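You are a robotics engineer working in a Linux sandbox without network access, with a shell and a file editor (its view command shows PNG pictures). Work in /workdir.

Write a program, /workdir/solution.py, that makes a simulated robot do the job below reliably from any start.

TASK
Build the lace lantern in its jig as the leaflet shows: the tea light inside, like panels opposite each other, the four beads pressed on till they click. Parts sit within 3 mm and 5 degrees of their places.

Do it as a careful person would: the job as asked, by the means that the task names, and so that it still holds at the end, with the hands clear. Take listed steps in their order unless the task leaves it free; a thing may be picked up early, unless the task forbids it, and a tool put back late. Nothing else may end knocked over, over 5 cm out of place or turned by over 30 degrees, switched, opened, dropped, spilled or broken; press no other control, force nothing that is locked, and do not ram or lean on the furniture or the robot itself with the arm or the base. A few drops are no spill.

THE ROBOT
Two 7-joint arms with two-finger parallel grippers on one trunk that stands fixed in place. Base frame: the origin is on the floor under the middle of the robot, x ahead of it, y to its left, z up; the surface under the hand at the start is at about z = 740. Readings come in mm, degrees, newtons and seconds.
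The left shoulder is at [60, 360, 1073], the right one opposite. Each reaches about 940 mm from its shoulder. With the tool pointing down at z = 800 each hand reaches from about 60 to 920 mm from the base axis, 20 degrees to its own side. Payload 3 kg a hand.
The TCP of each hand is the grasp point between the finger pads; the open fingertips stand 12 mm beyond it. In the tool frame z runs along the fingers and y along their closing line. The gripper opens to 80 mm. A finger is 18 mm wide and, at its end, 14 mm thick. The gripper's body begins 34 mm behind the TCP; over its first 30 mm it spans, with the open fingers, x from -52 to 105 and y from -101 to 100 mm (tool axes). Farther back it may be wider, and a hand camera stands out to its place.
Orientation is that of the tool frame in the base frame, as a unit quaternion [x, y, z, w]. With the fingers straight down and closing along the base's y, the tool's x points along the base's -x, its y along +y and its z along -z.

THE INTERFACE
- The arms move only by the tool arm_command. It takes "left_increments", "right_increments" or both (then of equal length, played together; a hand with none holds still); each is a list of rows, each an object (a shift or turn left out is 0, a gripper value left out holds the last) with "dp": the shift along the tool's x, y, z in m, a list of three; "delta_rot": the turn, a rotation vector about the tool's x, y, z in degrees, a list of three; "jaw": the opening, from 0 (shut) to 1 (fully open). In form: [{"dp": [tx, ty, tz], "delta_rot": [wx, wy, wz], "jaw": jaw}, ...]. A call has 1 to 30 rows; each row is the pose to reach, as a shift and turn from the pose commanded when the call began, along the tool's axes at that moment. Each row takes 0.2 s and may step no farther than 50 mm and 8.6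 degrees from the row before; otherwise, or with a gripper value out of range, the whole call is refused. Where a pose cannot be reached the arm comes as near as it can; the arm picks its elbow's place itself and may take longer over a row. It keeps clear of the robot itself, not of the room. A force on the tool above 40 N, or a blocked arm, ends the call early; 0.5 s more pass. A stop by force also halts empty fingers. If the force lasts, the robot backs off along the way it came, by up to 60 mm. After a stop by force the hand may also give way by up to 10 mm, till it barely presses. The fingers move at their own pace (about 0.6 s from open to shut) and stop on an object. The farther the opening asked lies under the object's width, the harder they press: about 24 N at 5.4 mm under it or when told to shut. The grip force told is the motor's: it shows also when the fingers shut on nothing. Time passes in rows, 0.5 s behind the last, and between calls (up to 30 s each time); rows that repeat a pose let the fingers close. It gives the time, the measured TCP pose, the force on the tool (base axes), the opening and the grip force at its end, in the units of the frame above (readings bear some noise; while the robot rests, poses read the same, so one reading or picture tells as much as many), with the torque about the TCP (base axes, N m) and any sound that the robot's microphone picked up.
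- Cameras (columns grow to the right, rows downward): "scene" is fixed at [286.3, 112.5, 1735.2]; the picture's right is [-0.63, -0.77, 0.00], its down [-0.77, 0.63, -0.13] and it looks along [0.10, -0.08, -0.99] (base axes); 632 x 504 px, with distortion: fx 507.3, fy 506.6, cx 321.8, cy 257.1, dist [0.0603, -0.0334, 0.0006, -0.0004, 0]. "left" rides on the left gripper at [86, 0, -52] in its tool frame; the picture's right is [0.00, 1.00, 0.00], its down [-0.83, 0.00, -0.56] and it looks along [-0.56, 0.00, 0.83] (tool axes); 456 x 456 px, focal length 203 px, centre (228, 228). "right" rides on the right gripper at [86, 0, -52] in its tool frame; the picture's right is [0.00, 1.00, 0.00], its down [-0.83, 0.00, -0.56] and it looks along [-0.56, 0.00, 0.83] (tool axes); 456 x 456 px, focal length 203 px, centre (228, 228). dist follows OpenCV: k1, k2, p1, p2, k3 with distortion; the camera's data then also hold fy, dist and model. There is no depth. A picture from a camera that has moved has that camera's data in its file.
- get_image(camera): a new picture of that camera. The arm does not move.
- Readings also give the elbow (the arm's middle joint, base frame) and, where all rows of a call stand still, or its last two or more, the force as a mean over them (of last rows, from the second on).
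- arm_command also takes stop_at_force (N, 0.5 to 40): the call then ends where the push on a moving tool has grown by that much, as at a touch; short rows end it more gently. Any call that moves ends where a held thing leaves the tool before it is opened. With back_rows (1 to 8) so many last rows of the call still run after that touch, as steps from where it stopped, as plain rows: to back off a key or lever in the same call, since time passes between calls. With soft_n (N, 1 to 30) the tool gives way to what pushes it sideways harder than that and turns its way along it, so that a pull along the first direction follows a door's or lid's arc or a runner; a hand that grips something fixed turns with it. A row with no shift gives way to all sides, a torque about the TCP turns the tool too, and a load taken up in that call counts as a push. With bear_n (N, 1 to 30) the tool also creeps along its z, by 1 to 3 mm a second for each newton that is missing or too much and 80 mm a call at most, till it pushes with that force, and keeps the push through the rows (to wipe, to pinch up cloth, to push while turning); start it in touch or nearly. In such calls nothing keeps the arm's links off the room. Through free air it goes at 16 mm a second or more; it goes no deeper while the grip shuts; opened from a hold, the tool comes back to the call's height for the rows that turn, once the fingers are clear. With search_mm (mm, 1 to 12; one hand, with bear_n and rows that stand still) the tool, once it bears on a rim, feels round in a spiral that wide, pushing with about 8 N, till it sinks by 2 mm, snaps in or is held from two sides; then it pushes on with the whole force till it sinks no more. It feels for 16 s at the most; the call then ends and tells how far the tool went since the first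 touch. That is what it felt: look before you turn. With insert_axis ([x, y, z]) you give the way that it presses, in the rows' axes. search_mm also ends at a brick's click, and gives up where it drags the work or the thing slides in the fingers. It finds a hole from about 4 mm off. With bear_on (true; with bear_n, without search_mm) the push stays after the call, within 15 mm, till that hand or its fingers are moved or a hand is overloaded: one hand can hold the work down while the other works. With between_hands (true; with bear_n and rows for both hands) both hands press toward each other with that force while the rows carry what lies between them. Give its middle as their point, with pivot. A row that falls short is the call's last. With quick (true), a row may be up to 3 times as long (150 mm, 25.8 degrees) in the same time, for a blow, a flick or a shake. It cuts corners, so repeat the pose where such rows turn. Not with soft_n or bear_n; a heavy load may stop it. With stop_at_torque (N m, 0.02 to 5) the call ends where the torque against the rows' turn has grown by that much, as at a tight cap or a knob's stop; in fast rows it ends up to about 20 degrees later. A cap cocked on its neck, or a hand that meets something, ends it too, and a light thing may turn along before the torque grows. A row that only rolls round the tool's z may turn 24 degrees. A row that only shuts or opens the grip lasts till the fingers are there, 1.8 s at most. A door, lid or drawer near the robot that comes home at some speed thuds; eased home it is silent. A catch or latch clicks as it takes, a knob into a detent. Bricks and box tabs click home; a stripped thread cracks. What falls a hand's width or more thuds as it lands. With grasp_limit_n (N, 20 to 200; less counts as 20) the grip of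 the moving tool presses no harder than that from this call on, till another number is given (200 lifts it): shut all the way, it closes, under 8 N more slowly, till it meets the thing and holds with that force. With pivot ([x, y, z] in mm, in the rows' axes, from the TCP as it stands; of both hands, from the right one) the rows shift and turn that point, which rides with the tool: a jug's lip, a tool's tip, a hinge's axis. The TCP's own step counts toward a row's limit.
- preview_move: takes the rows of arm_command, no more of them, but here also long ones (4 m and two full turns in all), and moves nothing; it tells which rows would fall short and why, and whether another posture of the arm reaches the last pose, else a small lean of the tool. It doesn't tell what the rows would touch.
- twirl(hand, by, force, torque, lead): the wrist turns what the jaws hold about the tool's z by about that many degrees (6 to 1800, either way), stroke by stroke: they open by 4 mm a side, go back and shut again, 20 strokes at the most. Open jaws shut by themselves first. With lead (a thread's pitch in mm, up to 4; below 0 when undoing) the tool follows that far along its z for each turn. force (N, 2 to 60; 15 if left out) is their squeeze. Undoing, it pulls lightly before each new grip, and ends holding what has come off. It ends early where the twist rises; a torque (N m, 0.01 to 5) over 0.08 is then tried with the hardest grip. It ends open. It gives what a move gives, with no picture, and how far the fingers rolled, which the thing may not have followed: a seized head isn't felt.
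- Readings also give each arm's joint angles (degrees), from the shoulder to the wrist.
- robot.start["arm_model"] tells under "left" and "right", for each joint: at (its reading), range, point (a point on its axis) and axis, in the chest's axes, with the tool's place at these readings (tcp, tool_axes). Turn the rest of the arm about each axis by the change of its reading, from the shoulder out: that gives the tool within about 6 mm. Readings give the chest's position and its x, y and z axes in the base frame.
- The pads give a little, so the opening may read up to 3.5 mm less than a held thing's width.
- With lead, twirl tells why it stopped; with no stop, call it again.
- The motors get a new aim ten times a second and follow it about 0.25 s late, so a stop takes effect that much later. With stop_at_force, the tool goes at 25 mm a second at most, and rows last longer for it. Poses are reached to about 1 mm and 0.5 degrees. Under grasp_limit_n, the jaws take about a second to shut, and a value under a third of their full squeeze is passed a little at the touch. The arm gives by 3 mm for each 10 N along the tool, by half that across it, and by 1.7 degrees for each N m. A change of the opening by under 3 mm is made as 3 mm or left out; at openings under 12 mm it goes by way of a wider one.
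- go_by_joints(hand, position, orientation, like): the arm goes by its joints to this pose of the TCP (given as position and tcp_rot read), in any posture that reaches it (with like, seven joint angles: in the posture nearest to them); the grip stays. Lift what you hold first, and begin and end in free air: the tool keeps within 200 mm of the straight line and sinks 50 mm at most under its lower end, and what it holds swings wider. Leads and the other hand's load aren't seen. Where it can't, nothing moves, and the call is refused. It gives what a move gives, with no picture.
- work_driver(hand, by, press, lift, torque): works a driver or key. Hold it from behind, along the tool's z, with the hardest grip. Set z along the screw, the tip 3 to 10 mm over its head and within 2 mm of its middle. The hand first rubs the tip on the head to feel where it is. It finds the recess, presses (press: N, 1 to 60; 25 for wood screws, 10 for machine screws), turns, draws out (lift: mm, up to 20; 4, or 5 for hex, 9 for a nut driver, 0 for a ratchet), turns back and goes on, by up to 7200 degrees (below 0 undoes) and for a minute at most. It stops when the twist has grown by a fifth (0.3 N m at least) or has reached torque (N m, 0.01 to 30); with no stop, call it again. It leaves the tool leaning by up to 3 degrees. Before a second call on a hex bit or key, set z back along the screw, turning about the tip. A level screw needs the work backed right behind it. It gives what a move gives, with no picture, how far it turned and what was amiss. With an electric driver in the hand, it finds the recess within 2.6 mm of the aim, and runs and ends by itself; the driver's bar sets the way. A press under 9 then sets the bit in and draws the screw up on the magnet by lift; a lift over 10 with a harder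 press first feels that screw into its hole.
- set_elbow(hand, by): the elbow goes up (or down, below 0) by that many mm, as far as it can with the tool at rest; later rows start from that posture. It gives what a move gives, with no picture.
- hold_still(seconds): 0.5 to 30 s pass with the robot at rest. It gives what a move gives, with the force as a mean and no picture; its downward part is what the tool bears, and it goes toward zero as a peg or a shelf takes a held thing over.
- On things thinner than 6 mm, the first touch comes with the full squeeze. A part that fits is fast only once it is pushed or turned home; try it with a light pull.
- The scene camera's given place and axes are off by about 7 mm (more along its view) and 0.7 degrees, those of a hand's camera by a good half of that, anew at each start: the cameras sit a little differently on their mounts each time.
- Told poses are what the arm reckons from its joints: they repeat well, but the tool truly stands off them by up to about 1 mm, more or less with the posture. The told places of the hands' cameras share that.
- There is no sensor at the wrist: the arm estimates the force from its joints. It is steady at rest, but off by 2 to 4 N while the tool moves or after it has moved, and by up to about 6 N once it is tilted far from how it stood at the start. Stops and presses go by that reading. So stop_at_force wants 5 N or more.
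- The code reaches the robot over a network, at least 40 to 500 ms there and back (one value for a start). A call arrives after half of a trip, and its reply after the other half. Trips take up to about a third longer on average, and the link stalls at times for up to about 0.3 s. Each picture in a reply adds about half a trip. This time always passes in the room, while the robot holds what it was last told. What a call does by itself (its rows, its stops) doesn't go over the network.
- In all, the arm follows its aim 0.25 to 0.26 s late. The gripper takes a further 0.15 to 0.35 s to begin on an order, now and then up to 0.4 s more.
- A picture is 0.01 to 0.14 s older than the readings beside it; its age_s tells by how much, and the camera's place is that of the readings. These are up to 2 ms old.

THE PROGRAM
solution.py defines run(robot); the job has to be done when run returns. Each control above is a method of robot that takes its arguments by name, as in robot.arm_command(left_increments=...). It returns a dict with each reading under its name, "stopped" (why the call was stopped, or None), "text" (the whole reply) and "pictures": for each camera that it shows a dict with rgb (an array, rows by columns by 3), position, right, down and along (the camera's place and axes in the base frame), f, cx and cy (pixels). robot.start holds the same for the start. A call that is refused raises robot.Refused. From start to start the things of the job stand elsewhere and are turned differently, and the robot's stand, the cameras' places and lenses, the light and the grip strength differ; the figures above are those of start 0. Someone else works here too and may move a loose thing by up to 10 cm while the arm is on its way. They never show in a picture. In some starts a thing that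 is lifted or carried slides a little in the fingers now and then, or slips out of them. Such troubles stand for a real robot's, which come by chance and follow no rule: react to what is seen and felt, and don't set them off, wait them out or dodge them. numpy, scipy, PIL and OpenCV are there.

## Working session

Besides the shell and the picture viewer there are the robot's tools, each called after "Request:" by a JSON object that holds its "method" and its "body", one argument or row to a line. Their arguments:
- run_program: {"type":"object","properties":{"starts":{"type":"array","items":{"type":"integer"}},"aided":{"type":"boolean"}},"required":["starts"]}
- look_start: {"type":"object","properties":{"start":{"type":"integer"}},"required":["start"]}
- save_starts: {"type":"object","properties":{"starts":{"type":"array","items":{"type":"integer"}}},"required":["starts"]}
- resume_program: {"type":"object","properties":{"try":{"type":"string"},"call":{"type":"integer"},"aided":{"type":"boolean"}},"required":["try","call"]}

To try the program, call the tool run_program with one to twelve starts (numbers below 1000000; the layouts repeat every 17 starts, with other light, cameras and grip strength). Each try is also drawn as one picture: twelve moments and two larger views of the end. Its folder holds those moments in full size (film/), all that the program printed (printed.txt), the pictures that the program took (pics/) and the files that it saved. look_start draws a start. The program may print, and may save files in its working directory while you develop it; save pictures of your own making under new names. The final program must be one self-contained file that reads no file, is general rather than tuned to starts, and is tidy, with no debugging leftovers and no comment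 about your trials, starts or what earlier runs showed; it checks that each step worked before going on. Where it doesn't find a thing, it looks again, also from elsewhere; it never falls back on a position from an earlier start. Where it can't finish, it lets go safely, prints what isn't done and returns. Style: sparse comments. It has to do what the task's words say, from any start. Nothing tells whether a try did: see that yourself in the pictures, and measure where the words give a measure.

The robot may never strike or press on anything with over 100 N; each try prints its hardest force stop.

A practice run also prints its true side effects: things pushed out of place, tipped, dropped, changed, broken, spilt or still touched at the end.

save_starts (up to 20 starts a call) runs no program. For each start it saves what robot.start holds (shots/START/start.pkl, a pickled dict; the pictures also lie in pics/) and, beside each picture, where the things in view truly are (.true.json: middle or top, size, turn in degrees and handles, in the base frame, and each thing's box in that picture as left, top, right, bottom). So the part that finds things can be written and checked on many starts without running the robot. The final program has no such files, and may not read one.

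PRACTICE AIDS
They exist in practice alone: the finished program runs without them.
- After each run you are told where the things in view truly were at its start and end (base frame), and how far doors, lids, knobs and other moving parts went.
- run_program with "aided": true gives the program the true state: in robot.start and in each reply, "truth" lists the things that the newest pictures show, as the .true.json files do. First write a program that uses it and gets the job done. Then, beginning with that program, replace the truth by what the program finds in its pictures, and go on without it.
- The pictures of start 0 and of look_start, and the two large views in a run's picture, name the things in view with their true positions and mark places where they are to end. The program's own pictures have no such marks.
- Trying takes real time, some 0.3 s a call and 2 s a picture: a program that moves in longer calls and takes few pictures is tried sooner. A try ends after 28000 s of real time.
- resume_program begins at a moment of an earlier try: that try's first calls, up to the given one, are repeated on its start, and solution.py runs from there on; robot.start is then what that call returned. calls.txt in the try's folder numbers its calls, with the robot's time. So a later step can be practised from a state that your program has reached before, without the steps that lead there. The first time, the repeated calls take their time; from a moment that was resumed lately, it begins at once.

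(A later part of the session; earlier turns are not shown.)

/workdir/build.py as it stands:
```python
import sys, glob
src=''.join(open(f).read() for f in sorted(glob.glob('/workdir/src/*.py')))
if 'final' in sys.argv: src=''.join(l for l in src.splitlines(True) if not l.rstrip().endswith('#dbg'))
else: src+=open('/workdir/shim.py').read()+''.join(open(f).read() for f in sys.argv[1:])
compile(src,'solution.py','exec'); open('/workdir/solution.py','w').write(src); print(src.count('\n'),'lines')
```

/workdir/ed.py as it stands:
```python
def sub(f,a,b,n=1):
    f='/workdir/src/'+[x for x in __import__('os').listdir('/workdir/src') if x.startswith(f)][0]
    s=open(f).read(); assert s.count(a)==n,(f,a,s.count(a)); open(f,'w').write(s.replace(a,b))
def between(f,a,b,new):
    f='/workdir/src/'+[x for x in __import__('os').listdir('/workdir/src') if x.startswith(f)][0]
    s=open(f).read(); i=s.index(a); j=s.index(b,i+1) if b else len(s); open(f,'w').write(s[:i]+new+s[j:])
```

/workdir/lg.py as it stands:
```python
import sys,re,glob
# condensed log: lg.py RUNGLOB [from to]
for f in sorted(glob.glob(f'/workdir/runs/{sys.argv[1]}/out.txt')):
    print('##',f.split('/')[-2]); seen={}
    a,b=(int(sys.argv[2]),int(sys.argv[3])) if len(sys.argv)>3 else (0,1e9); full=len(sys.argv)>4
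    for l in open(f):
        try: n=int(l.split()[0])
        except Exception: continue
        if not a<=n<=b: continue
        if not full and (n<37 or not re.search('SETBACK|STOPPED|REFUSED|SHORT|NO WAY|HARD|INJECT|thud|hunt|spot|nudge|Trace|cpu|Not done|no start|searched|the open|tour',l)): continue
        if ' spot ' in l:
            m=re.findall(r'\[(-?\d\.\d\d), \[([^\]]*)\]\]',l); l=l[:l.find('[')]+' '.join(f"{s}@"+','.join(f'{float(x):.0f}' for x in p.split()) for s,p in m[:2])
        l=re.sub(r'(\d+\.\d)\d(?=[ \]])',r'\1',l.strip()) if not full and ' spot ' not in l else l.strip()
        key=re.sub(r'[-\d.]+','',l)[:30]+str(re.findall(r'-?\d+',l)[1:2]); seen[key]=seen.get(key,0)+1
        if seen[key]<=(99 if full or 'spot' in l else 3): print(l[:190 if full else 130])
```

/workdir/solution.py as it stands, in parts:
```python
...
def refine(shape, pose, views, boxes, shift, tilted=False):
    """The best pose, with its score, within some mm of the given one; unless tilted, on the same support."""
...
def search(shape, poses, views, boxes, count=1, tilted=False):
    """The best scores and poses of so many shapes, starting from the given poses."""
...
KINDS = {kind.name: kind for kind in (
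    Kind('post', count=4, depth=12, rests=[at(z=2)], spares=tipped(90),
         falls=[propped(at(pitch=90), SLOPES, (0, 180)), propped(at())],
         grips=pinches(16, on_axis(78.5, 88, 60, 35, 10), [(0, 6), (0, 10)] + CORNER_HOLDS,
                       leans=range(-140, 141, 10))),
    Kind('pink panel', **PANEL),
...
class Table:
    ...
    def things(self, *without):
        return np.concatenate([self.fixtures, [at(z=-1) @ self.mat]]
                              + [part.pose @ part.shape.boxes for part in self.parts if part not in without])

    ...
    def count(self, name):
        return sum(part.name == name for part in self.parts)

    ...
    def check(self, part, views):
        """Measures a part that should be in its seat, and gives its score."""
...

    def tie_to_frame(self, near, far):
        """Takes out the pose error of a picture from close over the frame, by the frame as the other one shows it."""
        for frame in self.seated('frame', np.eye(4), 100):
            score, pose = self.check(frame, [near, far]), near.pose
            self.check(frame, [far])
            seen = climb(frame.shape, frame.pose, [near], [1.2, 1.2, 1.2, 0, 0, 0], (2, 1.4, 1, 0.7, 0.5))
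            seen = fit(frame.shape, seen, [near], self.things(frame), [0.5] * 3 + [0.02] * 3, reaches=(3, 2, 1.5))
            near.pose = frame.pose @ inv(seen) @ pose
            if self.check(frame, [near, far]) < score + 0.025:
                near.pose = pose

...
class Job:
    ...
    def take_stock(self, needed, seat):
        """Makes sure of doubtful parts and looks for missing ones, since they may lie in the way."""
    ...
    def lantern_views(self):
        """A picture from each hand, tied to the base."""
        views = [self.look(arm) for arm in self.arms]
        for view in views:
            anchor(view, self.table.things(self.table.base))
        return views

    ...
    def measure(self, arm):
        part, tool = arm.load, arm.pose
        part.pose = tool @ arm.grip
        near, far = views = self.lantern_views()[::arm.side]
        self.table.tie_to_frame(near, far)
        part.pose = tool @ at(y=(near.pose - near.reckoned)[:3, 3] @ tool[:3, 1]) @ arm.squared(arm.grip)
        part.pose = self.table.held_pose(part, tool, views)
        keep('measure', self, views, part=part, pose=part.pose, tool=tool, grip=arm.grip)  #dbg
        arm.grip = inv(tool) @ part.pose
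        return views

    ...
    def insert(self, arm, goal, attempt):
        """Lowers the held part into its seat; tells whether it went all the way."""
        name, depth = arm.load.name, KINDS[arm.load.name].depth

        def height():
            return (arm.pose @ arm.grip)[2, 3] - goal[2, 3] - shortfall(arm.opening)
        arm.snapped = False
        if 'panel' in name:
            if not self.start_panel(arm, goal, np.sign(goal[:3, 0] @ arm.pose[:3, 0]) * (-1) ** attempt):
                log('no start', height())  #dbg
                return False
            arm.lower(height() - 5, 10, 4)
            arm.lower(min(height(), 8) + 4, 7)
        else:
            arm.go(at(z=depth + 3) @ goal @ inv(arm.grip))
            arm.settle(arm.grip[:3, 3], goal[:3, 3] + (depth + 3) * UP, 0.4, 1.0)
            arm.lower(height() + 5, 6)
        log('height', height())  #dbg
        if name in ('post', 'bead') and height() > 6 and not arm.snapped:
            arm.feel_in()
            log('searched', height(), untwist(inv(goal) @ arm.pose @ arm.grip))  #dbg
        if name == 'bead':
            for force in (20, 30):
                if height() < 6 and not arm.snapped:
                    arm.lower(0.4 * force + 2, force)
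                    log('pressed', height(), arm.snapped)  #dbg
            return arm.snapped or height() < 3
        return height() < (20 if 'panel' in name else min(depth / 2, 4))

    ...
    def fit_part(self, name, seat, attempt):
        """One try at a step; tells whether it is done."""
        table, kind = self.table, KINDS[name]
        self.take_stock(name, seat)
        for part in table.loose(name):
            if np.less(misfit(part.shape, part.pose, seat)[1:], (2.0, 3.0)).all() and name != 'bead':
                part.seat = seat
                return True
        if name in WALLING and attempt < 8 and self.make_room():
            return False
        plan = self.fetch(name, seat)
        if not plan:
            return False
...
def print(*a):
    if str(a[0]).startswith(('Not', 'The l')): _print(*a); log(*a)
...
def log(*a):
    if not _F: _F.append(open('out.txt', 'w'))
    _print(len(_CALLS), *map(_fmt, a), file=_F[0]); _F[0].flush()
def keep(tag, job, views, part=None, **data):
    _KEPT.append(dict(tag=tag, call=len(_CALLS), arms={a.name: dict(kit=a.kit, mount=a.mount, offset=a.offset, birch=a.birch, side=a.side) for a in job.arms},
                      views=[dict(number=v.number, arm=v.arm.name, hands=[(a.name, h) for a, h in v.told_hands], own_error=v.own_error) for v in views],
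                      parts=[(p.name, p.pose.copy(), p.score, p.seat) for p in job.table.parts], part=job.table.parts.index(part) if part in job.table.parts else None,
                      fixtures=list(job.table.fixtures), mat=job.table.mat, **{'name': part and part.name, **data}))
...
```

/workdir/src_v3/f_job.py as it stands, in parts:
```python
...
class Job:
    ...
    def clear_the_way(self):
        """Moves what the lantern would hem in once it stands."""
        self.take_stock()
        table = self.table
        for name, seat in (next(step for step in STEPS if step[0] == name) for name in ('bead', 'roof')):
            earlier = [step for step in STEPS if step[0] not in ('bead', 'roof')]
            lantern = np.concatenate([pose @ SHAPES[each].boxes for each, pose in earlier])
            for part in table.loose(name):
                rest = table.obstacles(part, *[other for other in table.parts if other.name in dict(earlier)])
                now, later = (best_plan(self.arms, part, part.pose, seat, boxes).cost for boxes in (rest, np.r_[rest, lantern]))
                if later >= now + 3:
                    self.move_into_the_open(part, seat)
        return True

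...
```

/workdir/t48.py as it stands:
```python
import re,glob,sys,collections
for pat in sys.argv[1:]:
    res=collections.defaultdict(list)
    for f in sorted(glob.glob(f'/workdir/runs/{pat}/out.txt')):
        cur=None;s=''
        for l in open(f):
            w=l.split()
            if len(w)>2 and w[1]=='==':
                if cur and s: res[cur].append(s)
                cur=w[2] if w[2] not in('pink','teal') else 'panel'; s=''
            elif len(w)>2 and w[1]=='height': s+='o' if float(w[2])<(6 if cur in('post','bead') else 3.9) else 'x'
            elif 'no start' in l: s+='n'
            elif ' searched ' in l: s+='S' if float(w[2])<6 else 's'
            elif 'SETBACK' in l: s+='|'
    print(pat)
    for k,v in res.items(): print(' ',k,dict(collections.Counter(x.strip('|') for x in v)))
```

```bash
cd /workdir && python3 - <<'E'
from ed import *
sub('e_','''    def tie_to_frame(self, near, far):
''','''    def sits(self, part, views):
        """Whether the pictures show a part in its seat; the frame and the roof could also be caught askew on it."""
        score = self.check(part, views)
        log('placed', score)  #dbg
        if part.name in ('frame', 'roof'):
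            if refine(part.shape, part.pose, views, self.things(part), 4, tilted=True)[0] > score + 0.05:
                return False
        return score > 0.7 * KINDS[part.name].least

    def tie_to_frame(self, near, far):
''')
sub('f_','''        views = self.lantern_views()
        score = table.check(part, views)
        log('placed', score)  #dbg
        keep('placed', self, views, part=part, pose=part.pose)  #dbg
        part.sure = arm.snapped if name == 'bead' else score > 0.7 * kind.least
''','''        part.sure = arm.snapped if name == 'bead' else table.sits(part, self.lantern_views())
''')
sub('f_','''        table, kind = self.table, KINDS[name]
        self.take_stock(name, seat)
''','''        table = self.table
        self.take_stock(name, seat)
''')
sub('f_',"min(depth / 2, 4))","min(depth / 3, 4))")
E
cat > lint.py <<'E'
import ast,re,sys,builtins,symtable
src=open('solution.py').read(); tree=ast.parse(src)
loads={}
for n in ast.walk(tree):
    if isinstance(n,ast.Name) and isinstance(n.ctx,ast.Load): loads[n.id]=loads.get(n.id,0)+1
    if isinstance(n,ast.Attribute) and isinstance(n.ctx,ast.Load): loads[n.attr]=loads.get(n.attr,0)+1
for n in ast.walk(tree):
    if isinstance(n,(ast.FunctionDef,ast.ClassDef)) and n.name not in loads and not n.name.startswith('__'): print('unused def',n.name)
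    if isinstance(n,ast.Attribute) and isinstance(n.ctx,ast.Store) and n.attr not in loads: print('unused attr',n.attr)
    if isinstance(n,(ast.Import,ast.ImportFrom)):
        for a in n.names:
            if (a.asname or a.name) not in loads: print('unused import',a.name)
    if isinstance(n,ast.FunctionDef):
        st={m.id for m in ast.walk(n) if isinstance(m,ast.Name) and isinstance(m.ctx,ast.Store)}|{a.arg for a in n.args.args}
        ld={m.id for m in ast.walk(n) if isinstance(m,ast.Name) and isinstance(m.ctx,ast.Load)}
        for v in st-ld-{'_','self'}: print('unused local',n.name,v)
top=symtable.symtable(src,'s','exec'); G={s.get_name() for s in top.get_symbols() if s.is_assigned() or s.is_imported() or s.is_namespace()}
for g in G:
    if g not in loads and g!='run': print('unused global',g)
def walk(t):
    for s in t.get_symbols():
        if s.is_global() and s.is_referenced() and s.get_name() not in G and not hasattr(builtins,s.get_name()): print('UNDEFINED',t.get_name(),s.get_name())
    for c in t.get_children(): walk(c)
walk(top)
for k,l in enumerate(src.splitlines(),1):
    if len(l)>120: print('long',k)
    if re.search(r'\blog\(|keep\(|dbg|open\(|truth|pickle',l) and 'cv2.log' not in l and 'np.log' not in l and 'the_open(' not in l: print('suspect',k,l)
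print('comments',sum('#' in l for l in src.splitlines()),'docstrings',src.count('"""')//2,'lines',src.count('\n'))
E
python3 build.py final && python3 lint.py && grep -n '#' solution.py
```

```text
1995 lines
unused def run
suspect 282 # Per colour: mean and spread of log(red / green) and log(blue / green), against the base's birch.
comments 19 docstrings 125 lines 1995
28:# Geometry
153:# Models of the parts
280:# Pictures
282:# Per colour: mean and spread of log(red / green) and log(blue / green), against the base's birch.
287:# In the tool frame: the hand's camera, and the middles of the open finger pads.
583:# Finding things
794:# The arms
796:# The joint angles that keep an arm from folding up or flipping its wrist, and the limits of the room it may use.
1089:# The kit
1171:# The leaflet's steps: each part's kind and its seat.
1350:# Planning a grasp
1502:# The job
1504:# How far beside the measured seat a part is offered, attempt by attempt.
1528:    # Moving
1589:    # Looking round
1715:    # Taking a part
1815:    # Setting it in
1873:                if part.name == 'roof':  # Takes up the play of the plug, the pins and the posts toward the middle.
1908:            if 'panel' in name and part.pose[2, 2] < 0.99:  # A panel may go in either way up.
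```

```bash
cd /workdir && python3 - <<'E'
import ast
t=ast.parse(open('solution.py').read()); n=0
for d in ast.walk(t):
    if isinstance(d,(ast.FunctionDef,ast.ClassDef)): n+=1
print(n)
print(' | '.join(d.name for d in sorted((d for d in ast.walk(t) if isinstance(d,(ast.FunctionDef,ast.ClassDef)) and ast.get_docstring(d)),key=lambda d:d.lineno)))
E
```

```text
207
twist | tool_pose | box | unpacked | separation | clearance | first_hit | loft | Shape | hand_boxes | sample | Camera | local | gradient | edges | View | block | likeness | edginess | colour_score | outline_evidence | outline_score | distinct_score | support | edge_matches | pad_matches | jacobian | fit | anchor | calibrate | climb | misfit | refine | ground | tinted | headings | resting_poses | Relief | under | fallen_poses | wedged_poses | search | base_in | find_mat | agreement | find_leaflet | changed_places | Setback | Refusal | Linkage | limb | frames | solve | squared | bodies | strain | path | command | play | go | swing | shifts | feel_in | settle | Router | room | ladder | risk | find | Kind | resting | pinches | propped | shortfall | panel_grips | Part | Table | spot | note_holders | check | sits | tie_to_frame | goal | held_pose | merits | cramp | hovering | easiest | best_plan | hemmed_in | open_spots | plan_into_the_open | onward | pushes | plan_nudge | camera_on | move | withdraw | watch | tour | views_of | find_base | prepare | examine | sightings | admit | take_stock | lantern_views | take | carry | put_down | move_into_the_open | nudge | make_room | start_panel | insert | set_in | press_home | fetch | bother | fit_part | free_the_hands | let_go | persist
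```

```bash
cd /workdir && python3 - <<'E'
import ast,glob
drop=set('ground under find_mat limb path go shifts feel_in resting panel_grips Table tour prepare examine lantern_views take carry put_down set_in let_go View hand_boxes colour_score tinted headings separation withdraw move views_of find_base check held_pose note_holders open_spots block outline_score resting_poses Router find spot easiest free_the_hands persist frames swing agreement Camera likeness jacobian'.split())
n=0
for f in sorted(glob.glob('src/*.py')):
    s=open(f).read(); t=ast.parse(s); L=s.splitlines(True); kill=[]
    for d in ast.walk(t):
        if isinstance(d,(ast.FunctionDef,ast.ClassDef)) and d.name in drop and ast.get_docstring(d):
            b=d.body[0]; kill+=list(range(b.lineno-1,b.end_lineno)); n+=1
            if not L[b.end_lineno].strip(): kill.append(b.end_lineno)
    open(f,'w').write(''.join(l for k,l in enumerate(L) if k not in kill))
print(n)
E
python3 build.py final && python3 lint.py && python3 build.py && cp -r src src_v11
```

```text
49
1942 lines
unused def run
suspect 280 # Per colour: mean and spread of log(red / green) and log(blue / green), against the base's birch.
comments 19 docstrings 76 lines 1942
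2018 lines
```

Request:
{"method": "run_program", "body": {
  "starts": [185,186,187,188,189,190,191,192,193,194]
}}

```text
start 185: the program ran to its end; ended at 1106 s after 699 calls; force stops 0; side effects: none; picture: runs/043_start185/film.png
truly, at the start (base frame, mm): lantern post middle [564.0, 215.0, 813.0], turned -90.0 degrees; lantern post middle [564.0, 275.0, 813.0], turned -90.0 degrees; lantern post middle [504.0, 215.0, 813.0], turned -90.0 degrees; lantern post middle [504.0, 275.0, 813.0], turned -90.0 degrees; pink lace panel middle [579.0, -75.0, 796.0], turned -90.0 degrees; pink lace panel middle [475.0, -75.0, 796.0], turned -90.0 degrees; teal lace panel middle [527.0, -75.0, 796.0], turned -90.0 degrees; teal lace panel middle [423.0, -75.0, 796.0], turned -90.0 degrees; battery tea light middle [372.0, 97.0, 767.0], turned 110.0 degrees; lantern top frame middle [394.0, 315.0, 760.0], turned -90.0 degrees; lantern roof middle [405.0, -233.0, 771.0], turned -159.0 degrees; pearl end bead middle [498.0, -37.0, 757.0], turned 87.0 degrees; pearl end bead middle [666.0, -40.0, 748.0], turned 88.0 degrees; pearl end bead middle [587.0, 84.0, 757.0], turned -30.0 degrees; pearl end bead middle [668.0, 41.0, 748.0], turned -92.0 degrees; lantern base middle [504.0, 85.0, 757.0], turned -90.0 degrees
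truly, at the end (base frame, mm): lantern post middle [463.0, 43.0, 817.0], turned -90.0 degrees; lantern post middle [546.0, 127.0, 817.0], turned -180.0 degrees; lantern post middle [547.0, 43.0, 817.0], turned -90.0 degrees; lantern post middle [463.0, 127.0, 817.0], turned -90.0 degrees; pink lace panel middle [463.0, 85.0, 814.0], turned -89.0 degrees; teal lace panel middle [505.0, 126.0, 814.0], turned 0.0 degrees; teal lace panel middle [505.0, 43.0, 814.0], turned -180.0 degrees; lantern top frame middle [505.0, 85.0, 868.0], turned -179.0 degrees; lantern roof middle [505.0, 84.0, 888.0], turned -90.0 degrees; pearl end bead middle [463.0, 127.0, 881.0], turned 96.0 degrees; pearl end bead middle [546.0, 127.0, 881.0], turned -117.0 degrees; pearl end bead middle [463.0, 43.0, 881.0], turned -44.0 degrees; pearl end bead middle [547.0, 43.0, 881.0], turned 38.0 degrees
The lantern is built.

start 186: the program ran to its end; ended at 796 s after 560 calls; force stops 0; side effects: none; picture: runs/043_start186/film.png
truly, at the start (base frame, mm): lantern post middle [564.0, 165.0, 813.0], turned -90.0 degrees; lantern post middle [564.0, 225.0, 813.0], turned -90.0 degrees; lantern post middle [504.0, 165.0, 813.0], turned -90.0 degrees; lantern post middle [504.0, 225.0, 813.0], turned -90.0 degrees; pink lace panel middle [579.0, -125.0, 796.0], turned -90.0 degrees; pink lace panel middle [475.0, -125.0, 796.0], turned -90.0 degrees; teal lace panel middle [527.0, -125.0, 796.0], turned -90.0 degrees; teal lace panel middle [423.0, -125.0, 796.0], turned -90.0 degrees; battery tea light middle [374.0, 105.0, 767.0], turned -90.0 degrees; lantern top frame middle [394.0, 265.0, 760.0], turned -90.0 degrees; lantern roof middle [415.0,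 -305.0, 771.0], turned -24.0 degrees; pearl end bead middle [501.0, -75.0, 757.0], turned 113.0 degrees; pearl end bead middle [577.0, -192.0, 757.0], turned 40.0 degrees; pearl end bead middle [322.0, 28.0, 757.0], turned 75.0 degrees; pearl end bead middle [332.0, -48.0, 757.0], turned -179.0 degrees; lantern leaflet middle [770.0, 9.0, 873.0], turned -81.0 degrees
truly, at the end (base frame, mm): lantern post middle [463.0, 78.0, 817.0], turned -91.0 degrees; lantern post middle [463.0, -6.0, 817.0], turned -90.0 degrees; lantern post middle [547.0, 78.0, 817.0], turned -90.0 degrees; lantern post middle [547.0, -6.0, 817.0], turned -90.0 degrees; pink lace panel middle [463.0, 36.0, 814.0], turned -89.0 degrees; teal lace panel middle [505.0, 78.0, 814.0], turned 180.0 degrees; teal lace panel middle [505.0, -6.0, 814.0], turned 180.0 degrees; lantern top frame middle [504.0, 36.0, 868.0], turned 180.0 degrees; lantern roof middle [504.0, 36.0, 888.0], turned 0.0 degrees; pearl end bead middle [463.0, 78.0, 881.0], turned 112.0 degrees; pearl end bead middle [547.0, -6.0, 881.0], turned 70.0 degrees; pearl end bead middle [547.0, 78.0, 881.0], turned 74.0 degrees; pearl end bead middle [463.0, -6.0, 881.0], turned -179.0 degrees
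The lantern is built.

start 187: the program ran to its end; ended at 866 s after 524 calls; force stops 0; side effects: none; picture: runs/043_start187/film.png
truly, at the start (base frame, mm): lantern post middle [564.0, 115.0, 813.0], turned -90.0 degrees; lantern post middle [564.0, 175.0, 813.0], turned -90.0 degrees; lantern post middle [504.0, 115.0, 813.0], turned -90.0 degrees; lantern post middle [504.0, 175.0, 813.0], turned -90.0 degrees; pink lace panel middle [579.0, -175.0, 796.0], turned -90.0 degrees; pink lace panel middle [475.0, -175.0, 796.0], turned -90.0 degrees; teal lace panel middle [527.0, -175.0, 796.0], turned -90.0 degrees; teal lace panel middle [423.0, -175.0, 796.0], turned -90.0 degrees; battery tea light middle [388.0, -24.0, 767.0], turned 102.0 degrees; lantern top frame middle [394.0, 215.0, 760.0], turned -90.0 degrees; lantern roof middle [548.0, -306.0, 771.0], turned 118.0 degrees; pearl end bead middle [623.0, 61.0, 749.0], turned 47.0 degrees; pearl end bead middle [455.0, 134.0, 757.0], turned -22.0 degrees; pearl end bead middle [342.0, 110.0, 757.0], turned -60.0 degrees; pearl end bead middle [337.0, -244.0, 757.0], turned 175.0 degrees; lantern base middle [504.0, -15.0, 757.0], turned -90.0 degrees
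truly, at the end (base frame, mm): lantern post middle [462.0, 28.0, 817.0], turned -92.0 degrees; lantern post middle [462.0, -56.0, 817.0], turned -89.0 degrees; lantern post middle [546.0, 28.0, 817.0], turned -90.0 degrees; lantern post middle [547.0, -56.0, 817.0], turned -91.0 degrees; pink lace panel middle [546.0, -14.0, 814.0], turned -90.0 degrees; pink lace panel middle [462.0, -14.0, 814.0], turned -90.0 degrees; teal lace panel middle [505.0, 27.0, 814.0], turned 180.0 degrees; teal lace panel middle [505.0, -56.0, 814.0], turned -180.0 degrees; lantern top frame middle [505.0, -14.0, 868.0], turned -90.0 degrees; lantern roof middle [505.0, -14.0, 888.0], turned 180.0 degrees; pearl end bead middle [547.0, 28.0, 881.0], turned 17.0 degrees; pearl end bead middle [547.0, -56.0, 881.0], turned -73.0 degrees; pearl end bead middle [462.0, -56.0, 881.0], turned -65.0 degrees; pearl end bead middle [462.0, 28.0, 881.0], turned -125.0 degrees
The lantern is built.

start 188: the program ran to its end; ended at 818 s after 560 calls; force stops 0; side effects: none; picture: runs/043_start188/film.png
truly, at the start (base frame, mm): lantern post middle [564.0, 115.0, 813.0], turned -90.0 degrees; lantern post middle [564.0, 175.0, 813.0], turned -90.0 degrees; lantern post middle [504.0, 115.0, 813.0], turned -90.0 degrees; lantern post middle [504.0, 175.0, 813.0], turned -90.0 degrees; pink lace panel middle [579.0, -175.0, 796.0], turned -90.0 degrees; pink lace panel middle [475.0, -175.0, 796.0], turned -90.0 degrees; teal lace panel middle [527.0, -175.0, 796.0], turned -90.0 degrees; teal lace panel middle [423.0, -175.0, 796.0], turned -90.0 degrees; battery tea light middle [373.0, 25.0, 767.0], turned 12.0 degrees; lantern top frame middle [394.0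, 215.0, 760.0], turned -90.0 degrees; lantern roof middle [463.0, -325.0, 771.0], turned -158.0 degrees; pearl end bead middle [607.0, 37.0, 757.0], turned 30.0 degrees; pearl end bead middle [534.0, -239.0, 757.0], turned 50.0 degrees; pearl end bead middle [305.0, -259.0, 749.0], turned -133.0 degrees; pearl end bead middle [367.0, -78.0, 757.0], turned 111.0 degrees; lantern base middle [504.0, -15.0, 757.0], turned -90.0 degrees
truly, at the end (base frame, mm): lantern post middle [462.0, 28.0, 817.0], turned -90.0 degrees; lantern post middle [546.0, -56.0, 817.0], turned -90.0 degrees; lantern post middle [546.0, 28.0, 817.0], turned -90.0 degrees; lantern post middle [461.0, -56.0, 817.0], turned -90.0 degrees; pink lace panel middle [545.0, -14.0, 814.0], turned -90.0 degrees; pink lace panel middle [461.0, -14.0, 814.0], turned -90.0 degrees; teal lace panel middle [504.0, 27.0, 814.0], turned 179.0 degrees; teal lace panel middle [504.0, -57.0, 814.0], turned -180.0 degrees; lantern top frame middle [503.0, -14.0, 868.0], turned -90.0 degrees; lantern roof middle [503.0, -14.0, 888.0], turned -90.0 degrees; pearl end bead middle [546.0, 28.0, 881.0], turned -99.0 degrees; pearl end bead middle [546.0, -56.0, 881.0], turned 66.0 degrees; pearl end bead middle [462.0, 28.0, 881.0], turned -88.0 degrees; pearl end bead middle [461.0, -56.0, 881.0], turned 142.0 degrees
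The lantern is built.

start 189: the program ran to its end; ended at 1189 s after 624 calls; force stops 0; side effects: none; picture: runs/043_start189/film.png
truly, at the start (base frame, mm): lantern post middle [664.0, 165.0, 813.0], turned -90.0 degrees; lantern post middle [664.0, 225.0, 813.0], turned -90.0 degrees; lantern post middle [604.0, 165.0, 813.0], turned -90.0 degrees; lantern post middle [604.0, 225.0, 813.0], turned -90.0 degrees; pink lace panel middle [679.0, -125.0, 796.0], turned -90.0 degrees; pink lace panel middle [575.0, -125.0, 796.0], turned -90.0 degrees; teal lace panel middle [627.0, -125.0, 796.0], turned -90.0 degrees; teal lace panel middle [523.0, -125.0, 796.0], turned -90.0 degrees; battery tea light middle [475.0, 132.0, 767.0], turned 69.0 degrees; lantern top frame middle [494.0, 265.0, 760.0], turned -90.0 degrees; lantern roof middle [475.0, -251.0, 771.0], turned -33.0 degrees; pearl end bead middle [689.0, 11.0, 757.0], turned 169.0 degrees; pearl end bead middle [439.0, -179.0, 757.0], turned 117.0 degrees; pearl end bead middle [520.0, -44.0, 757.0], turned 76.0 degrees; pearl end bead middle [422.0, -70.0, 757.0], turned -9.0 degrees; lantern project board middle [564.0, 35.0, 753.0], turned -90.0 degrees
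truly, at the end (base frame, mm): lantern post middle [563.0, 78.0, 817.0], turned 0.0 degrees; lantern post middle [646.0, -7.0, 817.0], turned -90.0 degrees; lantern post middle [647.0, 77.0, 817.0], turned -90.0 degrees; lantern post middle [562.0, -7.0, 817.0], turned 0.0 degrees; pink lace panel middle [646.0, 35.0, 814.0], turned -90.0 degrees; pink lace panel middle [562.0, 35.0, 814.0], turned -90.0 degrees; teal lace panel middle [605.0, 77.0, 814.0], turned 180.0 degrees; teal lace panel middle [605.0, -8.0, 814.0], turned 180.0 degrees; lantern top frame middle [604.0, 35.0, 868.0], turned -90.0 degrees; lantern roof middle [603.0, 36.0, 888.0], turned 0.0 degrees; pearl end bead middle [647.0, 77.0, 881.0], turned 67.0 degrees; pearl end bead middle [563.0, 78.0, 881.0], turned 129.0 degrees; pearl end bead middle [646.0, -7.0, 881.0], turned -29.0 degrees; pearl end bead middle [562.0, -7.0, 882.0], turned 22.0 degrees
The lantern is built.

start 190: the program ran to its end; ended at 993 s after 521 calls; force stops 0; side effects: none; picture: runs/043_start190/film.png
truly, at the start (base frame, mm): lantern post middle [614.0, 165.0, 813.0], turned -90.0 degrees; lantern post middle [614.0, 225.0, 813.0], turned -90.0 degrees; lantern post middle [554.0, 165.0, 813.0], turned -90.0 degrees; lantern post middle [554.0, 225.0, 813.0], turned -90.0 degrees; pink lace panel middle [629.0, -125.0, 796.0], turned -90.0 degrees; pink lace panel middle [525.0, -125.0, 796.0], turned -90.0 degrees; teal lace panel middle [577.0, -125.0, 796.0], turned -90.0 degrees; teal lace panel middle [473.0, -125.0, 796.0], turned -90.0 degrees; battery tea light middle [504.0, 133.0, 767.0], turned -172.0 degrees; lantern top frame middle [444.0, 265.0, 760.0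], turned -90.0 degrees; lantern roof middle [547.0, -261.0, 771.0], turned -19.0 degrees; pearl end bead middle [368.0, -171.0, 757.0], turned 5.0 degrees; pearl end bead middle [444.0, -37.0, 757.0], turned 99.0 degrees; pearl end bead middle [355.0, -28.0, 749.0], turned 117.0 degrees; pearl end bead middle [397.0, -288.0, 757.0], turned 147.0 degrees; lantern base middle [554.0, 35.0, 757.0], turned -90.0 degrees
truly, at the end (base frame, mm): lantern post middle [513.0, 77.0, 817.0], turned -90.0 degrees; lantern post middle [513.0, -7.0, 817.0], turned -90.0 degrees; lantern post middle [597.0, 78.0, 817.0], turned -90.0 degrees; lantern post middle [597.0, -6.0, 817.0], turned -90.0 degrees; pink lace panel middle [597.0, 36.0, 814.0], turned -89.0 degrees; pink lace panel middle [513.0, 35.0, 814.0], turned -90.0 degrees; teal lace panel middle [555.0, 77.0, 814.0], turned -180.0 degrees; teal lace panel middle [555.0, -6.0, 814.0], turned 180.0 degrees; lantern top frame middle [554.0, 35.0, 868.0], turned -180.0 degrees; lantern roof middle [555.0, 36.0, 888.0], turned 0.0 degrees; pearl end bead middle [513.0, -7.0, 881.0], turned 51.0 degrees; pearl end bead middle [597.0, -6.0, 882.0], turned 174.0 degrees; pearl end bead middle [513.0, 76.0, 882.0], turned -154.0 degrees; pearl end bead middle [597.0, 78.0, 881.0], turned -137.0 degrees
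The lantern is built.

start 191: the program ran to its end; ended at 974 s after 595 calls; force stops 0; side effects: none; picture: runs/043_start191/film.png
truly, at the start (base frame, mm): lantern post middle [564.0, 165.0, 813.0], turned -90.0 degrees; lantern post middle [564.0, 225.0, 813.0], turned -90.0 degrees; lantern post middle [504.0, 165.0, 813.0], turned -90.0 degrees; lantern post middle [504.0, 225.0, 813.0], turned -90.0 degrees; pink lace panel middle [579.0, -125.0, 796.0], turned -90.0 degrees; pink lace panel middle [475.0, -125.0, 796.0], turned -90.0 degrees; teal lace panel middle [527.0, -125.0, 796.0], turned -90.0 degrees; teal lace panel middle [423.0, -125.0, 796.0], turned -90.0 degrees; battery tea light middle [409.0, 159.0, 767.0], turned 53.0 degrees; lantern top frame middle [394.0, 265.0, 760.0], turned -90.0 degrees; lantern roof middle [548.0, -258.0, 771.0], turned 179.0 degrees; pearl end bead middle [595.0, -31.0, 757.0], turned 68.0 degrees; pearl end bead middle [339.0, -138.0, 757.0], turned 75.0 degrees; pearl end bead middle [430.0, -60.0, 757.0], turned -12.0 degrees; pearl end bead middle [500.0, -93.0, 757.0], turned -66.0 degrees; lantern leaflet middle [776.0, 70.0, 873.0], turned -86.0 degrees
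truly, at the end (base frame, mm): lantern post middle [463.0, -7.0, 817.0], turned -90.0 degrees; lantern post middle [547.0, 77.0, 817.0], turned 180.0 degrees; lantern post middle [547.0, -8.0, 817.0], turned -90.0 degrees; lantern post middle [463.0, 77.0, 817.0], turned -90.0 degrees; pink lace panel middle [547.0, 34.0, 814.0], turned -90.0 degrees; pink lace panel middle [463.0, 34.0, 814.0], turned -90.0 degrees; teal lace panel middle [506.0, 76.0, 814.0], turned 180.0 degrees; teal lace panel middle [505.0, -8.0, 814.0], turned -180.0 degrees; lantern top frame middle [505.0, 35.0, 868.0], turned 180.0 degrees; lantern roof middle [504.0, 35.0, 888.0], turned 180.0 degrees; pearl end bead middle [547.0, -8.0, 881.0], turned -113.0 degrees; pearl end bead middle [547.0, 77.0, 881.0], turned 104.0 degrees; pearl end bead middle [463.0, -7.0, 881.0], turned -42.0 degrees; pearl end bead middle [463.0, 77.0, 881.0], turned -48.0 degrees
The lantern is built.

start 192: the program ran to its end; ended at 837 s after 560 calls; force stops 0; side effects: none; picture: runs/043_start192/film.png
truly, at the start (base frame, mm): lantern post middle [514.0, 65.0, 813.0], turned -90.0 degrees; lantern post middle [514.0, 125.0, 813.0], turned -90.0 degrees; lantern post middle [454.0, 65.0, 813.0], turned -90.0 degrees; lantern post middle [454.0, 125.0, 813.0], turned -90.0 degrees; pink lace panel middle [529.0, -225.0, 796.0], turned -90.0 degrees; pink lace panel middle [425.0, -225.0, 796.0], turned -90.0 degrees; teal lace panel middle [477.0, -225.0, 796.0], turned -90.0 degrees; teal lace panel middle [373.0, -225.0, 796.0], turned -90.0 degrees; battery tea light middle [357.0, -45.0, 767.0], turned 95.0 degrees; lantern top frame middle [344.0, 165.0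, 760.0], turned -90.0 degrees; lantern roof middle [415.0, -379.0, 771.0], turned 125.0 degrees; pearl end bead middle [519.0, -302.0, 757.0], turned -176.0 degrees; pearl end bead middle [553.0, 81.0, 757.0], turned 87.0 degrees; pearl end bead middle [443.0, -150.0, 757.0], turned 104.0 degrees; pearl end bead middle [328.0, -273.0, 757.0], turned -130.0 degrees; lantern leaflet middle [727.0, -47.0, 873.0], turned -84.0 degrees
truly, at the end (base frame, mm): lantern post middle [413.0, -23.0, 817.0], turned -91.0 degrees; lantern post middle [412.0, -107.0, 817.0], turned -90.0 degrees; lantern post middle [497.0, -23.0, 817.0], turned -90.0 degrees; lantern post middle [497.0, -107.0, 817.0], turned -89.0 degrees; pink lace panel middle [413.0, -65.0, 814.0], turned -90.0 degrees; teal lace panel middle [455.0, -23.0, 814.0], turned 180.0 degrees; teal lace panel middle [455.0, -108.0, 814.0], turned -180.0 degrees; lantern top frame middle [454.0, -65.0, 868.0], turned -90.0 degrees; lantern roof middle [454.0, -65.0, 888.0], turned 180.0 degrees; pearl end bead middle [497.0, -107.0, 881.0], turned -130.0 degrees; pearl end bead middle [412.0, -107.0, 881.0], turned -3.0 degrees; pearl end bead middle [497.0, -23.0, 881.0], turned -107.0 degrees; pearl end bead middle [413.0, -23.0, 881.0], turned -72.0 degrees
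The lantern is built.

start 193: the program ran to its end; ended at 1123 s after 632 calls; force stops 0; side effects: none; picture: runs/043_start193/film.png
truly, at the start (base frame, mm): lantern post middle [614.0, 165.0, 813.0], turned -90.0 degrees; lantern post middle [614.0, 225.0, 813.0], turned -90.0 degrees; lantern post middle [554.0, 165.0, 813.0], turned -90.0 degrees; lantern post middle [554.0, 225.0, 813.0], turned -90.0 degrees; pink lace panel middle [629.0, -125.0, 796.0], turned -90.0 degrees; pink lace panel middle [525.0, -125.0, 796.0], turned -90.0 degrees; teal lace panel middle [577.0, -125.0, 796.0], turned -90.0 degrees; teal lace panel middle [473.0, -125.0, 796.0], turned -90.0 degrees; battery tea light middle [437.0, 146.0, 767.0], turned 132.0 degrees; lantern top frame middle [444.0, 265.0, 760.0], turned -90.0 degrees; lantern roof middle [480.0, -261.0, 771.0], turned 14.0 degrees; pearl end bead middle [635.0, -225.0, 757.0], turned 4.0 degrees; pearl end bead middle [719.0, 92.0, 748.0], turned 59.0 degrees; pearl end bead middle [355.0, 2.0, 749.0], turned -99.0 degrees; pearl end bead middle [542.0, -54.0, 757.0], turned 178.0 degrees; lantern project board middle [514.0, 35.0, 753.0], turned -90.0 degrees
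truly, at the end (base frame, mm): lantern post middle [512.0, 76.0, 817.0], turned -90.0 degrees; lantern post middle [596.0, -7.0, 817.0], turned -90.0 degrees; lantern post middle [596.0, 77.0, 817.0], turned -90.0 degrees; lantern post middle [512.0, -7.0, 817.0], turned -90.0 degrees; pink lace panel middle [597.0, 35.0, 814.0], turned -90.0 degrees; pink lace panel middle [512.0, 35.0, 814.0], turned -90.0 degrees; teal lace panel middle [554.0, 77.0, 814.0], turned -180.0 degrees; teal lace panel middle [554.0, -7.0, 814.0], turned -179.0 degrees; lantern top frame middle [553.0, 35.0, 868.0], turned -180.0 degrees; lantern roof middle [553.0, 35.0, 888.0], turned 90.0 degrees; pearl end bead middle [596.0, -7.0, 882.0], turned 78.0 degrees; pearl end bead middle [596.0, 77.0, 881.0], turned 27.0 degrees; pearl end bead middle [512.0, 76.0, 882.0], turned 170.0 degrees; pearl end bead middle [512.0, -7.0, 881.0], turned 102.0 degrees
The lantern is built.

start 194: the program ran to its end; ended at 774 s after 528 calls; force stops 0; side effects: none; picture: runs/043_start194/film.png
truly, at the start (base frame, mm): lantern post middle [514.0, 115.0, 813.0], turned -90.0 degrees; lantern post middle [514.0, 175.0, 813.0], turned -90.0 degrees; lantern post middle [454.0, 115.0, 813.0], turned -90.0 degrees; lantern post middle [454.0, 175.0, 813.0], turned -90.0 degrees; pink lace panel middle [529.0, -175.0, 796.0], turned -90.0 degrees; pink lace panel middle [425.0, -175.0, 796.0], turned -90.0 degrees; teal lace panel middle [477.0, -175.0, 796.0], turned -90.0 degrees; teal lace panel middle [373.0, -175.0, 796.0], turned -90.0 degrees; battery tea light middle [358.0, 91.0, 767.0], turned -41.0 degrees; lantern top frame middle [344.0, 215.0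, 760.0], turned -90.0 degrees; lantern roof middle [482.0, -297.0, 771.0], turned -85.0 degrees; pearl end bead middle [265.0, -71.0, 757.0], turned -86.0 degrees; pearl end bead middle [279.0, 10.0, 757.0], turned -95.0 degrees; pearl end bead middle [290.0, 67.0, 757.0], turned -32.0 degrees; pearl end bead middle [552.0, -257.0, 757.0], turned 21.0 degrees; lantern leaflet middle [721.0, -20.0, 873.0], turned -81.0 degrees
truly, at the end (base frame, mm): lantern post middle [412.0, 28.0, 817.0], turned -90.0 degrees; lantern post middle [413.0, -56.0, 817.0], turned -90.0 degrees; lantern post middle [497.0, 28.0, 817.0], turned -90.0 degrees; lantern post middle [497.0, -56.0, 817.0], turned -91.0 degrees; pink lace panel middle [497.0, -14.0, 814.0], turned -90.0 degrees; pink lace panel middle [413.0, -15.0, 814.0], turned -90.0 degrees; teal lace panel middle [455.0, 27.0, 814.0], turned 180.0 degrees; teal lace panel middle [455.0, -57.0, 814.0], turned -180.0 degrees; lantern top frame middle [454.0, -14.0, 868.0], turned -90.0 degrees; lantern roof middle [454.0, -14.0, 888.0], turned -90.0 degrees; pearl end bead middle [497.0, 28.0, 881.0], turned -69.0 degrees; pearl end bead middle [413.0, -56.0, 881.0], turned -111.0 degrees; pearl end bead middle [412.0, 28.0, 881.0], turned -19.0 degrees; pearl end bead middle [497.0, -56.0, 881.0], turned 51.0 degrees
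The lantern is built.
```

```bash
cd /workdir && python3 lg.py '043_start*' | grep -v 'NO WAY\|spot\|the open\|it sank\|searched\|cpu' | cut -c1-150 | head -70; python3 t48.py '043_*'
```

```text
## 043_start185
55 hunt bead
619 nudge bead [ -5.8 -121.8 -8.1] right 40.0 [ 21.1 -145.8 -2.9 -127.2 127.2 0. ] [ 21.1 -118.8 -2.9] [ -5.8 -101.8 -8.1]
## 043_start186
320 no start 86.82
411 SETBACK bead it is no longer where it was
416 hunt bead [ 27.0 -40.5 73.0] [-181.4 -7.0 -8.3]
## 043_start187
## 043_start188
## 043_start189
170 STOPPED left stopped in row 4 (left hand): the held thing left the tool; the commanded pose is now the measured one [ 0.6 190.
170 SETBACK post it slipped out of the fingers
173 hunt post [ 0.6 190.2 0. ] [ 0.5 189.5 47.5 ]
249 STOPPED left stopped in row 3 (left hand): the held thing left the tool; the commanded pose is now the measured one [ 60.1 128
249 SETBACK post it slipped out of the fingers
252 hunt post [ 60.1 128.6 0. ] [ 60.3 129.3 47.3]
484 SETBACK bead it is no longer where it was
488 hunt bead [-181.8 -104.8 -8.3 ]
## 043_start190
## 043_start191
518 nudge bead [ -3.8 -127.6 -8.1] right 40.0 [ 23.1 -151.6 -2.8 -127.2 127.2 0. ] [ 23.1 -124.6 -2.8] [ -3.8 -107.6 -8.1]
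## 043_start192
## 043_start193
## 043_start194
043_*
  tea {'o': 10}
  post {'o': 36, 'xS': 4}
  panel {'o': 39, 'no': 1}
  frame {'o': 10}
  bead {'xso': 2, 'o': 36, 'xS': 2}
  roof {'o': 10}
```

```bash
cd /workdir && python3 build.py final && python3 lint.py; wc -l solution.py; grep -n "#" solution.py | head -80; grep -n "open(\|pickle\|truth\|imwrite\|dbg" solution.py
```

```text
1942 lines
unused def run
suspect 280 # Per colour: mean and spread of log(red / green) and log(blue / green), against the base's birch.
comments 19 docstrings 76 lines 1942
1942 solution.py
28:# Geometry
152:# Models of the parts
278:# Pictures
280:# Per colour: mean and spread of log(red / green) and log(blue / green), against the base's birch.
285:# In the tool frame: the hand's camera, and the middles of the open finger pads.
572:# Finding things
776:# The arms
778:# The joint angles that keep an arm from folding up or flipping its wrist, and the limits of the room it may use.
1061:# The kit
1141:# The leaflet's steps: each part's kind and its seat.
1314:# Planning a grasp
1464:# The job
1466:# How far beside the measured seat a part is offered, attempt by attempt.
1490:    # Moving
1549:    # Looking round
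1669:    # Taking a part
1766:    # Setting it in
1823:                if part.name == 'roof':  # Takes up the play of the plug, the pins and the posts toward the middle.
1858:            if 'panel' in name and part.pose[2, 2] < 0.99:  # A panel may go in either way up.
1390:def plan_into_the_open(arms, table, part, seat):
1728:    def move_into_the_open(self, part, seat):
1730:        plan = plan_into_the_open(self.arms, self.table, part, seat)
1762:                if part.hemmed and self.move_into_the_open(part, seat):
1862:            if plan.cost > (8 if name == 'bead' else 15) and self.move_into_the_open(plan.part, seat):
```

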